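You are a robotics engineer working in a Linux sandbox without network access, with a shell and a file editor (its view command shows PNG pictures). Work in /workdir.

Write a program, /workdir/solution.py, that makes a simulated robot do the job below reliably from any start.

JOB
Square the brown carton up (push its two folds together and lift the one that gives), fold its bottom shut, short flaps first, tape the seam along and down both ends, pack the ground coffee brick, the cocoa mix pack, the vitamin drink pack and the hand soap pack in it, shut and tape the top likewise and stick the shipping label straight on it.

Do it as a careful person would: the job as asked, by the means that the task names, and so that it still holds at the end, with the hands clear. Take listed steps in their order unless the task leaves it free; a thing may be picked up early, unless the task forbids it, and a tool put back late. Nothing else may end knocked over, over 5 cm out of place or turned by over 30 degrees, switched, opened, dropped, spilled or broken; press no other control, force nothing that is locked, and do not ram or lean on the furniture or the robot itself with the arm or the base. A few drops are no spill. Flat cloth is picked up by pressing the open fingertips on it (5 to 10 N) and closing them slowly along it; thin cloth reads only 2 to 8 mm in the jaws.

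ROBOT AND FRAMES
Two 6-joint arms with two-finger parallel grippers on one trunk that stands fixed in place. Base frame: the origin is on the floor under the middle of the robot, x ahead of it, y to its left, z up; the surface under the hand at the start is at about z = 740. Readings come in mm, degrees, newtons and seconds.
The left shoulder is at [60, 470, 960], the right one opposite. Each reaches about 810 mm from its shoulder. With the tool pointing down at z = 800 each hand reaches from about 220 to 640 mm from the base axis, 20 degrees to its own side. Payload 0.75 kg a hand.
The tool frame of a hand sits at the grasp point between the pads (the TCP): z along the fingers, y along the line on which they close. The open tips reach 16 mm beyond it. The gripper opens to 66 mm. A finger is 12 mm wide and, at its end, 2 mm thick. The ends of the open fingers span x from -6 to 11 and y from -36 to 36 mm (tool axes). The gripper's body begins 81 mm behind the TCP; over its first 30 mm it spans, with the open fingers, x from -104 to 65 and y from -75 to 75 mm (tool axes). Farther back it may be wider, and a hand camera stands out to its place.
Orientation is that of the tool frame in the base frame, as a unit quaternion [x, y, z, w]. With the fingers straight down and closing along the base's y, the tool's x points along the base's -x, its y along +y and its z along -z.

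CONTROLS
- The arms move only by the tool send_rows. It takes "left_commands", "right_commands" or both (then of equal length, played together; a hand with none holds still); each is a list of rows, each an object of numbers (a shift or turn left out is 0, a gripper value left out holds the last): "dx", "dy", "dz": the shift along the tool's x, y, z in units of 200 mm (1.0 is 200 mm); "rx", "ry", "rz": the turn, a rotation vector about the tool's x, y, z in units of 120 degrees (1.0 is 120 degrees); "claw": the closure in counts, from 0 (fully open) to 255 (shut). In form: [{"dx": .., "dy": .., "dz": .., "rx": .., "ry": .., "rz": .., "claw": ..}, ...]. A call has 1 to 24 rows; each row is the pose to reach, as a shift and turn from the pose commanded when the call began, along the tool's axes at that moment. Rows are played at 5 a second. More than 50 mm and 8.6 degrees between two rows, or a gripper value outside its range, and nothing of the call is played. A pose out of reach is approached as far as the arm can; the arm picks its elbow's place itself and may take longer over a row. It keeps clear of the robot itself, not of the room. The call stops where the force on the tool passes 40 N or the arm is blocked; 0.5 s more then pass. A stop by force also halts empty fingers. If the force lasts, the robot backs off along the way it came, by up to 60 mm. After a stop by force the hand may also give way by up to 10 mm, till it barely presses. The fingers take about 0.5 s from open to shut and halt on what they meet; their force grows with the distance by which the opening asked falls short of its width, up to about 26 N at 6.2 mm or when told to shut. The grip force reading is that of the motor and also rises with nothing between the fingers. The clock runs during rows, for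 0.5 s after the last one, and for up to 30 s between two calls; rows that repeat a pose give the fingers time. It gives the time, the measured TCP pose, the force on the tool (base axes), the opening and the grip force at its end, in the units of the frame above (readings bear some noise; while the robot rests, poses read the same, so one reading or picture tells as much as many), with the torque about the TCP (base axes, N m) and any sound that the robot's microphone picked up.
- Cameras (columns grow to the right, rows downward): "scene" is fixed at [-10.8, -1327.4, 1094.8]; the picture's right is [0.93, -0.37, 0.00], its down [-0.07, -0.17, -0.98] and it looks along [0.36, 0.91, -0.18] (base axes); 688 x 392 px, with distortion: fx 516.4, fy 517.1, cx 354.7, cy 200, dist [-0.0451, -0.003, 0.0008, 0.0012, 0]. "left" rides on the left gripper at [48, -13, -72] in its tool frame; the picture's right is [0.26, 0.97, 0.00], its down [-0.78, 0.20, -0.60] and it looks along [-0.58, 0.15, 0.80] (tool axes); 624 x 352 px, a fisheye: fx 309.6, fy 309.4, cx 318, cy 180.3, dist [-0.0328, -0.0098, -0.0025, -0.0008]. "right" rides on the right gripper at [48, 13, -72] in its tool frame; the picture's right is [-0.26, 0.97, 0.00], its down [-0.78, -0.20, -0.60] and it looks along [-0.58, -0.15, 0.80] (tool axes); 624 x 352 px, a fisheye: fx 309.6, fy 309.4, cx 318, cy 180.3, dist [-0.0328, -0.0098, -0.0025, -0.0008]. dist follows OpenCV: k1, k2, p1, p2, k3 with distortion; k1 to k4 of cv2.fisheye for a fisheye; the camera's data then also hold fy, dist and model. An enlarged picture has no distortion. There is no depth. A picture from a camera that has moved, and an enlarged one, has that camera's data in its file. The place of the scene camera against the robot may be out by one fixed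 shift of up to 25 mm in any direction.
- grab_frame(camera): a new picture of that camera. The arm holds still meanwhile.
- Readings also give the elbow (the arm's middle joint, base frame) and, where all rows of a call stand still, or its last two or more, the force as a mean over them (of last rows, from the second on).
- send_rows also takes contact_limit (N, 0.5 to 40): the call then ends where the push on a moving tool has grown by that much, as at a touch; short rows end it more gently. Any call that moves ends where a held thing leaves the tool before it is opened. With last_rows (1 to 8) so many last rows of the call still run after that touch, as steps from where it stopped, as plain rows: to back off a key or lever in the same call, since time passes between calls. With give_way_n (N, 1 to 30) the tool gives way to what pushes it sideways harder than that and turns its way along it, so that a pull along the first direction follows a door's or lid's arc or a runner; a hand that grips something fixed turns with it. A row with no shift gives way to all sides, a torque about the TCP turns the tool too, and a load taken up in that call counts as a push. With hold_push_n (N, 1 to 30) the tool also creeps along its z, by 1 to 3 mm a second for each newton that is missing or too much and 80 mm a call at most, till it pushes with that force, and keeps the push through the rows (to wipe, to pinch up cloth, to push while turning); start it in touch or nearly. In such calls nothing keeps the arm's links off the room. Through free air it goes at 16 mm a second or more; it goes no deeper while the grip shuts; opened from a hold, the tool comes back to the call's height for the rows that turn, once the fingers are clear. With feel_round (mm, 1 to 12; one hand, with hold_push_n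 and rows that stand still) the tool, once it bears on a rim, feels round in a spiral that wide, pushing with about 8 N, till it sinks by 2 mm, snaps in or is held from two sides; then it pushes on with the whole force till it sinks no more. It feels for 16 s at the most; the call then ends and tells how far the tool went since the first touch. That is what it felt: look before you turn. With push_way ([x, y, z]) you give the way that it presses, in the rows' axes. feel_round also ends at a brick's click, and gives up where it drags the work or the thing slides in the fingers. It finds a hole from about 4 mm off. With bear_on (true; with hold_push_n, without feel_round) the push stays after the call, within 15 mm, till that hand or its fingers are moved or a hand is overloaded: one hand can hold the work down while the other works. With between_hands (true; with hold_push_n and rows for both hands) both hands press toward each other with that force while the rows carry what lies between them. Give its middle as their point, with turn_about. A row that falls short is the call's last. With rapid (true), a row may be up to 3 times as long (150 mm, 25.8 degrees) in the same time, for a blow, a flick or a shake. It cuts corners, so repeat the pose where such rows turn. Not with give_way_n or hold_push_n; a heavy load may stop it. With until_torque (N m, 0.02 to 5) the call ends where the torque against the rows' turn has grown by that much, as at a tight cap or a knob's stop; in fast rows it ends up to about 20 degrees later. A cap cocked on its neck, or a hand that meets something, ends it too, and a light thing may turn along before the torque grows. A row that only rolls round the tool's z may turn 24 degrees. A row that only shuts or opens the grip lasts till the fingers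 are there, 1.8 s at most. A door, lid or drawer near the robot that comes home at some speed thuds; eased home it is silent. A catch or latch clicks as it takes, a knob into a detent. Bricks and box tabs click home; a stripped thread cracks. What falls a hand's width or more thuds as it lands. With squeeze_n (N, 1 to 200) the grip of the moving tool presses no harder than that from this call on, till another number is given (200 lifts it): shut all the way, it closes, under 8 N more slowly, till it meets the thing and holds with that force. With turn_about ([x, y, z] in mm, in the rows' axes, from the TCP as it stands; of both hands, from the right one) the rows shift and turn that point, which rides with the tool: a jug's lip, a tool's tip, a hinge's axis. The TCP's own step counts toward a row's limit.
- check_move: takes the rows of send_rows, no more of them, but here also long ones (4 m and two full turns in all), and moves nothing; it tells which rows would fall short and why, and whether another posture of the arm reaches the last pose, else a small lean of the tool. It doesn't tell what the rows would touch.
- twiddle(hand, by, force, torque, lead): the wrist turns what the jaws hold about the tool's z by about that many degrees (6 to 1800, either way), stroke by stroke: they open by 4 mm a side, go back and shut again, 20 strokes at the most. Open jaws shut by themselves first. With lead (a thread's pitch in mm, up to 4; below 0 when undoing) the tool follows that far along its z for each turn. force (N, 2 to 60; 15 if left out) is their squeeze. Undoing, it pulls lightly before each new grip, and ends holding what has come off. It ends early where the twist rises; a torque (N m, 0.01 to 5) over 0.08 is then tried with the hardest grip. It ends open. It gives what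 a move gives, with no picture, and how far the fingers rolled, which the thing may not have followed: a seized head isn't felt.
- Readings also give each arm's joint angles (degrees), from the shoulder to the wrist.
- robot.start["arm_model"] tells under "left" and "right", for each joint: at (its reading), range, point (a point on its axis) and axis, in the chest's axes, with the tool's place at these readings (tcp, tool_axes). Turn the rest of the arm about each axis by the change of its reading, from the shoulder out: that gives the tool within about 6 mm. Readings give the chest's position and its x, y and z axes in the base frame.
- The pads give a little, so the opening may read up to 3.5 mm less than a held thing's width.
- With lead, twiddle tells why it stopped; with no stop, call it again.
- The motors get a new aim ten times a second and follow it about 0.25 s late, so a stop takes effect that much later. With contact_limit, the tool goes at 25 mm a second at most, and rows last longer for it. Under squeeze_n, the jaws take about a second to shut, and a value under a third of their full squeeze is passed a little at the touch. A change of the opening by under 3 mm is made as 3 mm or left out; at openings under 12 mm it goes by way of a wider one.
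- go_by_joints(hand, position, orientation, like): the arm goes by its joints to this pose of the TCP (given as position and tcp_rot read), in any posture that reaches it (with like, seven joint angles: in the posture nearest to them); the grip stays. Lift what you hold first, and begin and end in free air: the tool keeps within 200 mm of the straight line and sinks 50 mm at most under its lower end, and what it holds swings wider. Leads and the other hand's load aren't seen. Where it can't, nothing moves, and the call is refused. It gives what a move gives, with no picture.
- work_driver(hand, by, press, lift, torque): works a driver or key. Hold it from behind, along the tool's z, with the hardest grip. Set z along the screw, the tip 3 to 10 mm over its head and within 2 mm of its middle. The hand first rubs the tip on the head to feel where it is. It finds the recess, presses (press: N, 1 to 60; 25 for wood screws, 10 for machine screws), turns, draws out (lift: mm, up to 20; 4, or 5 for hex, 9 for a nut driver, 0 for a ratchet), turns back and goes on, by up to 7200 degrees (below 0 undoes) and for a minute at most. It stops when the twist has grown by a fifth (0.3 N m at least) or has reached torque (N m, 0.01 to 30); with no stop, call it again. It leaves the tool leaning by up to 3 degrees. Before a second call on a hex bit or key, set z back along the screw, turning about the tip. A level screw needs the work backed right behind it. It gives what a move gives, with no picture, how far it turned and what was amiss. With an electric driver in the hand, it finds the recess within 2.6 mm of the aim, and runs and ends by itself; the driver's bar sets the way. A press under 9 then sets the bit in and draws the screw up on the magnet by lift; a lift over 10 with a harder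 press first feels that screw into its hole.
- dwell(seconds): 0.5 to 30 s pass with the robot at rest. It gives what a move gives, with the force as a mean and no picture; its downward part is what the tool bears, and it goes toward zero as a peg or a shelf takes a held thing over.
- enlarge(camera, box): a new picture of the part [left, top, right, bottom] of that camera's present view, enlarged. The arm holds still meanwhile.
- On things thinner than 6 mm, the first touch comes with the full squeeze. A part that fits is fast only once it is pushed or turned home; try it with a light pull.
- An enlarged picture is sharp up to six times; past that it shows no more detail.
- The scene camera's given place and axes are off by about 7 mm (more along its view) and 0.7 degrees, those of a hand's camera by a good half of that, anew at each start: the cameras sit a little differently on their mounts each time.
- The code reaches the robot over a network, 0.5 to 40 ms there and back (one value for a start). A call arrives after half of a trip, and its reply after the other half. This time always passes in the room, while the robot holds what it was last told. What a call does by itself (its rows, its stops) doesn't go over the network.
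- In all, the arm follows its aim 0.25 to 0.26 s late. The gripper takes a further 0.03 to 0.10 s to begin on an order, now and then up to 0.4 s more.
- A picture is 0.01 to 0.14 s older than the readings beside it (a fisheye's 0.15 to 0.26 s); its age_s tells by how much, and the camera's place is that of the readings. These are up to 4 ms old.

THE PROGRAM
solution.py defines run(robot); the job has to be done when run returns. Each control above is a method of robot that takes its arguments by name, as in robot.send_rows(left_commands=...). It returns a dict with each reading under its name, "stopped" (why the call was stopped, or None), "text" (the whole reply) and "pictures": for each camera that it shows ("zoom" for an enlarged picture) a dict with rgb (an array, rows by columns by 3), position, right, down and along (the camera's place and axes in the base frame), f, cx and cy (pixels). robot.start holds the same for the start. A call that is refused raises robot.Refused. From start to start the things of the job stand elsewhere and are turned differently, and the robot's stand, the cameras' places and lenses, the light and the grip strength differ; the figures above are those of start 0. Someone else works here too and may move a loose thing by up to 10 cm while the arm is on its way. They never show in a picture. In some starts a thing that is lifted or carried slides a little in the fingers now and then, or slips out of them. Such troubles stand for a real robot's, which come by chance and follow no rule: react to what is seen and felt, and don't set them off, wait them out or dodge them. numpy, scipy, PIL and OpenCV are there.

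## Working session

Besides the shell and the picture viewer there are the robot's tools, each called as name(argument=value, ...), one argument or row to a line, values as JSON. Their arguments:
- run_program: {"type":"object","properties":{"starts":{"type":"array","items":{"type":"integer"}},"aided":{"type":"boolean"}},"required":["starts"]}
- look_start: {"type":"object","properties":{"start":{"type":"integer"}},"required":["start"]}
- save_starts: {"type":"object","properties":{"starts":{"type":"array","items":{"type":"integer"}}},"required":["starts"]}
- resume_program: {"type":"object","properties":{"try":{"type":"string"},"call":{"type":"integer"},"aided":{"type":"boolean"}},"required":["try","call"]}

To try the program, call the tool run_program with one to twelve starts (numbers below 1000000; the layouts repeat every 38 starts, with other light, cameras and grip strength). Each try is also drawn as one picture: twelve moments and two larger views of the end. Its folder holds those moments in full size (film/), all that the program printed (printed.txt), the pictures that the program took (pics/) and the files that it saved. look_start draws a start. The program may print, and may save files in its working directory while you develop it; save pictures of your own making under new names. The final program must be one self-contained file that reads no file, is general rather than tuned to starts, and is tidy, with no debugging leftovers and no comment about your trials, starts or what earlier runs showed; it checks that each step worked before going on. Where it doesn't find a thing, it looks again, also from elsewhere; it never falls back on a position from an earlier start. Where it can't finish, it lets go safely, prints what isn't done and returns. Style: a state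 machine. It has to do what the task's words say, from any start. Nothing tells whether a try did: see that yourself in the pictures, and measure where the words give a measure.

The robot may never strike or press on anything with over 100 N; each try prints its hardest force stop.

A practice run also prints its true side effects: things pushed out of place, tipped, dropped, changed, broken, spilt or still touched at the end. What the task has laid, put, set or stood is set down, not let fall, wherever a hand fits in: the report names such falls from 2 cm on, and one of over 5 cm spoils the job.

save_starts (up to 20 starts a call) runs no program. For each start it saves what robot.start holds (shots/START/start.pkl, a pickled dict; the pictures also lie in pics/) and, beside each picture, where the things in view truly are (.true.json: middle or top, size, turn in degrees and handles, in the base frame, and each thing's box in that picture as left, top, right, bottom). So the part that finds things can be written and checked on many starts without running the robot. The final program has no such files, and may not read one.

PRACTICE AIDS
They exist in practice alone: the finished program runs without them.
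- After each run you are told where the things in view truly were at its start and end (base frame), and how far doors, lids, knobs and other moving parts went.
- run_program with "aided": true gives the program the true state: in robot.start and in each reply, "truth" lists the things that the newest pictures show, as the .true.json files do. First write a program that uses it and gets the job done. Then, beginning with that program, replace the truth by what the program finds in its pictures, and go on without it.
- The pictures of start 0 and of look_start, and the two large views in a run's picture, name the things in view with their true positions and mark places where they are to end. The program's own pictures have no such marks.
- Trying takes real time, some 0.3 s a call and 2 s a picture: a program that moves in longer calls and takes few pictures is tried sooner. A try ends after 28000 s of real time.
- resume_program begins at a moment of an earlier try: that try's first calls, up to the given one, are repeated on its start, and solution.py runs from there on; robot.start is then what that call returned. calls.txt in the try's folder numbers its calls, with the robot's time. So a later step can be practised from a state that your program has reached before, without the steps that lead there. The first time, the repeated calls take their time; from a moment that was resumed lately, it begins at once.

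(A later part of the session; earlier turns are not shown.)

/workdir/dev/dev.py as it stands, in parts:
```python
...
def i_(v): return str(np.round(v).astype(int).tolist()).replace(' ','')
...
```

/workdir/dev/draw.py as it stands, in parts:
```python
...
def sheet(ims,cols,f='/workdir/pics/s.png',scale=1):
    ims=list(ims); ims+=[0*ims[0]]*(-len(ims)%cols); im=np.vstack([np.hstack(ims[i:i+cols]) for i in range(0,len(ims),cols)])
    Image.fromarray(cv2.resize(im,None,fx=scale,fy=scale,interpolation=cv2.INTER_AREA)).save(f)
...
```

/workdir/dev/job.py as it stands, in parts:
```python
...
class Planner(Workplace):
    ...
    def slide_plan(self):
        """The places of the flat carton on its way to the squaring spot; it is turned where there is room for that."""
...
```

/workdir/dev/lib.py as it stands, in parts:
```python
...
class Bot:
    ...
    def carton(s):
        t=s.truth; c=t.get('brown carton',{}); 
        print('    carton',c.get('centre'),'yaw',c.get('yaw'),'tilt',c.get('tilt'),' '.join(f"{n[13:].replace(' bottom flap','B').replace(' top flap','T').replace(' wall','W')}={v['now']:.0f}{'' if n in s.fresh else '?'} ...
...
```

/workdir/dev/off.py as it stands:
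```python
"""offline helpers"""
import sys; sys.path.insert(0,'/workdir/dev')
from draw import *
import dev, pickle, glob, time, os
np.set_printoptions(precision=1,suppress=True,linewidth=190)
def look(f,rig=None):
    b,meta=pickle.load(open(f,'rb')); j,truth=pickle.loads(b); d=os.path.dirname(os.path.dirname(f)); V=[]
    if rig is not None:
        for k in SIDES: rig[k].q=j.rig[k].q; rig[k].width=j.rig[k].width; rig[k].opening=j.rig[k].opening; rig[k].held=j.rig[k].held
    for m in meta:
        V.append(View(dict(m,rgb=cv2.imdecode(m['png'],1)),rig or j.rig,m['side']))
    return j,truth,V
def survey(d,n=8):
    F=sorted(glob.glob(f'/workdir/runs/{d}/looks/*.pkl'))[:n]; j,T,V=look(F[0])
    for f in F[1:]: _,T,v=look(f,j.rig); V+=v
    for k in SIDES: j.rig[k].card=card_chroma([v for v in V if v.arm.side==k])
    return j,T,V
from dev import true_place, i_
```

```bash
cd /workdir; grep -Ev 'heard: .*rip' runs/090_start2/out.txt | sed -n '1,/SLIDE_CARTON/p' | cut -c1-100 | awk '{printf "%s|",$0}' | sed 's/ by \[[^]]*\]//g' | cut -c1-2500; echo; python3 - <<'P'
import sys; sys.path.insert(0,'dev')
from off import *
ims=[]
for n in (248,259):
    j,T,V=look(f'runs/090_start2/looks/{n:04d}.pkl'); ims.append(V[0].rgb.astype(np.uint8))
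sheet(ims,2); print(j.closing_spot,j.squaring_spot,j.near_edge,j.left_edge)
for n,v in ((248,(405,-324,-102)),(259,(352,-96,-135)),(268,(452,-222,-151))):
    j.carton.values[:3]=v; print([i_(s.values[:3]) for s in j.slide_plan()])
P
```

```text
0 t=0 LOOK_ROUND|  39 see tape g 22/41 [518,-784,352] err[-4,0,-1]|40 t=89 MAKE_ROOM|  43 see cocoa  BAD 0/60 [331,98,101] err[58,69,6]|43 t=95 MAKE_ROOM|  49 see cocoa  21/22 [273,30,95] err[0,1,0]|  52 see cocoa  59/59 [273,31,94] err[0,2,-1]|  59 see cocoa  50/50 [-1,0,-2,1,-1,0] err[-1,1,-2]|64 t=123 MAKE_ROOM|  67 see cocoa  45/46 [518,225,-179] err[0,2,0]|  70 see hand s 46/59 [453,102,78] err[-1,3,0]|  78 see hand s 61/62 [-1,0,3,0,2,0] err[-1,2,-1]|82 t=150 MAKE_ROOM|  85 see hand s 36/36 [399,240,-180] err[-1,2,0]|  88 see ground BAD 25/68 [334,-88,156] err[-2,3,0]|88 t=159 MAKE_ROOM|  91 see ground BAD 25/60 [335,-88,156] err[-1,3,0]|  94 see ground BAD 17/40 [336,-89,156] err[0,2,0]|  97 see ground BAD 10/30 [341,-92,156] err[5,-1,0]|  103 see ground 17/35 [337,-91,154] err[1,0,-2]|  106 see ground BAD 23/67 [335,-88,157] err[-1,3,1]|106 t=183 MAKE_ROOM|  109 see ground 48/48 [336,-88,156] err[0,3,0]|  112 see ground BAD 27/68 [333,-88,156] err[-3,3,0]|112 t=194 MAKE_ROOM|  115 see ground BAD 25/60 [335,-87,156] err[-1,4,0]|  118 see ground BAD 17/40 [335,-89,156] err[-1,2,0]|  121 see ground BAD 11/30 [340,-91,156] err[4,0,0]|  127 see ground 17/34 [336,-92,154] err[0,-1,-2]|  130 see ground BAD 24/68 [334,-88,156] err[-2,3,0]|130 t=218 MAKE_ROOM|  133 see ground 39/48 [336,-89,156] err[0,2,0]|  136 see ground 32/70 [334,-88,156] err[-2,3,0]|  143 see ground 35/49 [-1,0,2,-1,0,1] err[1,3,-2]|149 t=248 MAKE_ROOM|  152 see ground BAD 9/52 [637,219,-180] err[-4,-2,0]|  155 see ground BAD 12/38 [664,213,-180] err[23,-8,0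]|MAKE_ROOM: the ground coffee brick is not to be seen|167 t=268 RECOVER|171 t=276 MAKE_ROOM|  174 see ground BAD 20/58 [637,218,-177] err[-4,-3,3]|  177 see ground BAD 9/38 [666,217,-184] err[25,-4,-4]|  183 see ground 33/38 [639,224,-180] err[-2,3,0]|193 t=307 MAKE_ROOM|  196 see vitami 48/50 [372,10,84] err[-1,3,0]|  199 see vitami 58/58 [372,10,84] err[-1,3,0]|   ! 204 stopped in row 6 (left hand): the held thing left the tool; the commanded pose is now the m|MAKE_ROOM: stopped in row 6 (left hand): the held thing left the tool; the commanded pose is now the|204 t=324 RECOVER|209 t=333 MAKE_ROOM|  212 see vitami 46/50 [371,10,85] err[-1,3,0]|  215 see vitami 48/49 [371,11,85] err[-1,4,0]|  228 see vitami BAD 10/47 [1,0,0,0,1,0] err[-1,3,-1]|232 t=364 MAKE_ROOM|  238 see vitami BAD 5/17 [594,220,130] err[14,88,-20]|  241 see vitami BAD 6/20 [604,224,91] err[24,92,-59]|  244 see vitami 38/42 [579,134,150] err[-1,2,0]|245 t=379 SLI

[ 360. -110.  -18.] [335. -95. -90.] 184.0 280.0
['[405,-324,-102]', '[356,-82,-102]', '[340,-80,-90]', '[335,-95,-90]']
['[352,-96,-135]', '[453,-222,-135]', '[442,-213,-124]', '[429,-206,-112]', '[415,-201,-101]', '[400,-200,-90]', '[335,-95,-90]']
['[452,-222,-151]', '[466,-239,-151]', '[456,-226,-139]', '[445,-215,-127]', '[431,-207,-114]', '[416,-202,-102]', '[400,-200,-90]', '[335,-95,-90]']
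```

View /workdir/pics/s.png

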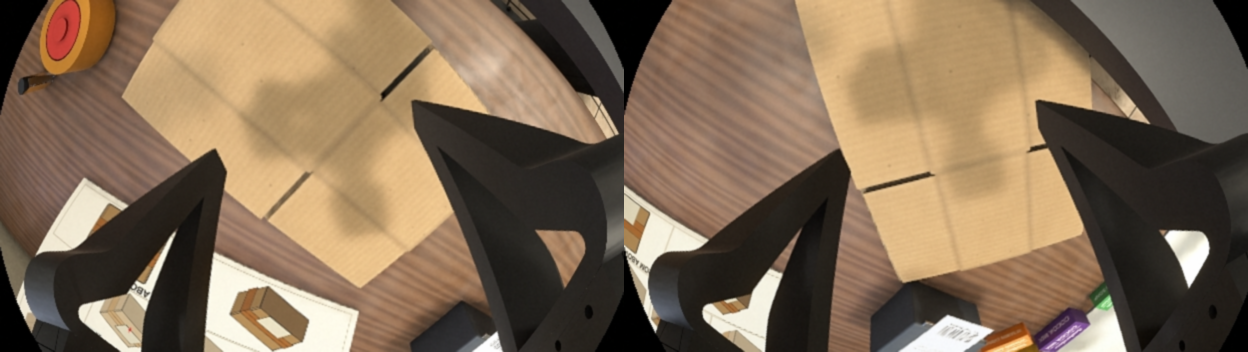

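```bash
cd /workdir && wc -l src/*.py && cat src/a_geometry.py
```

```text
   282 src/a_geometry.py
   259 src/b_things.py
   323 src/c_rig.py
   378 src/d_sight.py
   154 src/e_ways.py
   185 src/f_job.py
   189 src/g_plan.py
   409 src/h_skills.py
   321 src/i_job.py
  2500 total
"""Squares a flat carton, tapes its bottom, packs it, tapes its top and labels it.

The job is a state machine (class Job, at the end). Before it come the geometry, the model of the
things, the arms' motion and the measurements that are made in the hand cameras' pictures.
Lengths are in mm, angles in degrees and forces in N; a pose is a 4 x 4 matrix in the base frame.
"""
import contextlib
import copy
import itertools
import math
from collections import Counter, namedtuple
from enum import Enum, auto

import cv2
import numpy as np
from scipy.spatial.transform import Rotation

X, Y, Z = np.eye(3)
LEFT, RIGHT = "left", "right"
SIDES = (LEFT, RIGHT)
SIGN = {LEFT: 1, RIGHT: -1}
TABLE = 740.0


class Trouble(Exception):
    """A step did not go as planned."""


# ---------------------------------------------------------------------------------------------
# Geometry
# ---------------------------------------------------------------------------------------------

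def vec(*values):
    return np.array(values, float)


def norm(v):
    return float(np.linalg.norm(v))


def unit(v):
    return np.asarray(v, float) / norm(v)


def sincos(angle):
    return math.sin(math.radians(angle)), math.cos(math.radians(angle))


def wrap(angle, period=360):
    return (angle + period / 2) % period - period / 2


def rot(axis, angle):
    x, y, z = unit(axis)
    s, c = sincos(angle)
    k = 1 - c
    return np.array([[c + x * x * k, x * y * k - z * s, x * z * k + y * s],
                     [x * y * k + z * s, c + y * y * k, y * z * k - x * s],
                     [x * z * k - y * s, y * z * k + x * s, c + z * z * k]])


def turn_vector(R):
    return np.degrees(Rotation.from_matrix(R).as_rotvec())


def turn_matrix(v):
    return rot(v, norm(v)) if norm(v) > 1e-9 else np.eye(3)


def pose(place=(0, 0, 0), R=None):
    M = np.eye(4)
    M[:3, 3] = place
    if R is not None:
        M[:3, :3] = R
    return M


def flat_pose(x, y, yaw, z=TABLE):
    return pose((x, y, z), rot(Z, yaw))


def yaw_of(M):
    return math.degrees(math.atan2(M[1, 0], M[0, 0]))


def inv(M):
    return pose(-M[:3, :3].T @ M[:3, 3], M[:3, :3].T)


def at(M, points):
    return np.asarray(points, float) @ M[:3, :3].T + M[:3, 3]


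def shift(M, by):
    return pose(M[:3, 3] + by, M[:3, :3])


def backed(M, distance):
    """The tool pose M drawn back along the fingers."""
    return shift(M, -distance * M[:3, 2])


def about(M, point, axis, angle):
    R = rot(axis, angle)
    return pose(point + R @ (M[:3, 3] - point), R @ M[:3, :3])


def aim(z, x):
    """The orientation with this z axis whose x axis is nearest to x."""
    z = unit(z)
    x = unit(x - z * (x @ z))
    return np.column_stack([x, np.cross(z, x), z])


def leant(toward, angle, x):
    """Fingers down, with the hand's body leant toward a level direction."""
    s, c = sincos(angle)
    return aim(-s * unit(toward) - c * Z, x)


def placed(point, R, tool_point):
    """The tool pose with orientation R that puts a point of the tool at the given place."""
    return pose(point - R @ tool_point, R)


def gap_between(A, B):
    cosine = (np.trace(A[:3, :3].T @ B[:3, :3]) - 1) / 2
    return norm(A[:3, 3] - B[:3, 3]), math.degrees(math.acos(min(1.0, max(-1.0, cosine))))


def between(A, B, shares):
    turn = turn_vector(A[:3, :3].T @ B[:3, :3])
    return [pose(A[:3, 3] + (B[:3, 3] - A[:3, 3]) * t, A[:3, :3] @ turn_matrix(turn * t)) for t in shares]


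def dense(way, step=25, turn=10):
    """Poses in small steps along a way of straight lines."""
    poses = way[:1]
    for A, B in zip(way, way[1:]):
        count = max(1, math.ceil(max(np.divide(gap_between(A, B), (step, turn)))))
        poses += between(A, B, np.arange(1, count + 1) / count)
    return poses


def box(M, x, y, z):
    """A box that spans the given ranges in frame M, as (pose of its middle, half sizes)."""
    ranges = np.array([x, y, z], float)
    return M @ pose(ranges.mean(1)), np.abs(ranges[:, 1] - ranges[:, 0]) / 2


def grown(boxes, by):
    return [(M, half + by) for M, half in boxes]


def rod(a, b, radius):
    """A square bar from a to b."""
    R = aim(b - a, X if abs(unit(b - a)[0]) < 0.8 else Y)
    return box(pose(a, R), (-radius, radius), (-radius, radius), (0, norm(b - a)))


def skin(boxes, step=20):
    """Points all over the surface of the boxes."""
    points = []
    for M, half in boxes:
        axes = [np.linspace(-1, 1, max(2, int(math.ceil(2 * h / step)) + 1)) for h in half]
        grid = np.stack(np.meshgrid(*axes), -1).reshape(-1, 3)
        points.append(at(M, grid[np.abs(grid).max(1) > 0.999] * half))
    return np.concatenate(points)


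def distances(points, M, half):
    """From each point to a box, below zero inside of it."""
    d = np.abs((points - M[:3, 3]) @ M[:3, :3]) - half
    return np.sqrt((np.maximum(d, 0) ** 2).sum(-1)) + np.minimum(d.max(-1), 0)


def clearance(points, boxes, enough=100.0):
    """The least distance from the points to the boxes, up to enough."""
    middle = points.mean(0)
    radius = np.linalg.norm(points - middle, axis=1).max()
    for M, half in boxes:
        if distances(middle, M, half) - radius < enough:
            enough = min(enough, distances(points, M, half).min())
    return enough


def hidden(eye, points, boxes, slack=1.0):
    """Which points have a box between them and the eye."""
    way = points - eye
    end = 1 - slack / np.linalg.norm(way, axis=1)
    blocked = np.zeros(len(points), bool)
    for M, half in boxes:
        start = (eye - M[:3, 3]) @ M[:3, :3]
        along = way @ M[:3, :3]
        along = np.where(np.abs(along) < 1e-9, 1e-9, along)
        a, b = (-half - start) / along, (half - start) / along
        enter, leave = np.minimum(a, b).max(1), np.maximum(a, b).min(1)
        blocked |= (enter < leave) & (leave > 0) & (enter < end)
    return blocked


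# ---------------------------------------------------------------------------------------------
# Kinematics
# ---------------------------------------------------------------------------------------------

SHOULDER = {LEFT: vec(60, 470, 960), RIGHT: vec(60, -470, 960)}
UPPER_ARM, FOREARM, WRIST_TO_TCP = vec(60, 0, 300), 300.0, 200.0
JOINT_RANGE = np.array([[-175, 175], [-104, 70], [2, 178], [-175, 175], [-105, 126], [-175, 175]], float)
TOOL_AXES = np.array([[0, 0, 1], [0, 1, 0], [-1, 0, 0]], float)
TIP = vec(2.5, 0, 16)
OPEN, SHUT, FULL_SQUEEZE = 66.0, 0.0, 200


def links(side, q):
    """The tool's pose, and a point on each joint's axis with that axis."""
    s = -SIGN[side]
    R0 = rot(Z, s * q[0])
    elbow = SHOULDER[side] + R0 @ rot(Y, q[1]) @ UPPER_ARM
    R2 = R0 @ rot(Y, q[1] + q[2] - 90)
    wrist = elbow + FOREARM * R2[:, 0]
    R3 = R2 @ rot(X, s * q[3])
    R5 = R3 @ rot(Y, q[4]) @ rot(X, s * q[5])
    points = np.array([SHOULDER[side], SHOULDER[side], elbow, wrist, wrist, wrist])
    axes = np.array([s * Z, R0[:, 1], R0[:, 1], s * R2[:, 0], R3[:, 1], s * R5[:, 0]])
    return pose(wrist + WRIST_TO_TCP * R5[:, 0], R5 @ TOOL_AXES), points, axes


def forward(side, q):
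    return links(side, q)[0]


def jacobian(side, q):
    """The tool's shift (mm) and turn (rad) for one rad at each joint."""
    tool, points, axes = links(side, q)
    return np.vstack([np.cross(axes, tool[:3, 3] - points).T, axes.T])


def inverse(side, M):
    """The two sets of joint angles for a tool pose; none if it is out of reach."""
    s = -SIGN[side]
    w = M[:3, 3] - WRIST_TO_TCP * M[:3, 2] - SHOULDER[side]
    upper, d = norm(UPPER_ARM), norm(w)
    if not 30 < d < upper + FOREARM - 0.1:
        return []
    bend = math.degrees(math.atan2(UPPER_ARM[0], UPPER_ARM[2]))
    q0 = math.degrees(math.atan2(w[1], w[0]))
    q1 = 90 - bend - math.degrees(math.asin(w[2] / d) + math.acos((upper**2 + d**2 - FOREARM**2) / (2 * upper * d)))
    q2 = 180 + bend - math.degrees(math.acos((upper**2 + FOREARM**2 - d**2) / (2 * upper * FOREARM)))
    R = (rot(Z, q0) @ rot(Y, q1 + q2 - 90)).T @ M[:3, :3] @ TOOL_AXES.T
    q3 = math.degrees(math.atan2(R[1, 0], -R[2, 0]))
    q4 = math.degrees(math.acos(min(1.0, max(-1.0, R[0, 0]))))
    q5 = math.degrees(math.atan2(R[0, 1], R[0, 2]))
    return [vec(s * q0, q1, q2, s * q3, q4, s * q5), vec(s * q0, q1, q2, s * wrap(q3 + 180), -q4, s * wrap(q5 + 180))]


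def joint_margin(q):
    return float(np.minimum(q - JOINT_RANGE[:, 0], JOINT_RANGE[:, 1] - q).min())


def reach(side, M):
    """How far the wrist is from the shoulder."""
    return norm(M[:3, 3] - WRIST_TO_TCP * M[:3, 2] - SHOULDER[side])


def nominal_mount(side):
    s = SIGN[side]
    return pose((48, -13 * s, -72), aim(vec(-0.58, 0.15 * s, 0.8), vec(0.26 * s, 0.97, 0)))


def finger_boxes(M, opening, spare=0.0):
    sections = (((16, 0), (-6, 11), 7), ((0, -20), (-12, 15), 15), ((-20, -40), (-17, 20), 28),
                ((-40, -81), (-22, 24), 35))
    return [box(M, (x[0] - spare, x[1] + spare), (s * (opening / 2 - spare), s * (opening / 2 + thick + spare)),
                (z[0] + spare, z[1])) for s in (-1, 1) for z, x, thick in sections]


def hand_boxes(M, opening):
    return finger_boxes(M, opening) + [
        box(M, (-30, 30), (-75, 75), (-81, -108)),      # rail
        box(M, (-104, -30), (-23, 23), (-81, -138)),    # housing
        box(M, (30, 65), (-26, 26), (-62, -111)),       # camera
        box(M, (-38, 38), (-38, 38), (-108, -225))]     # wrist
```

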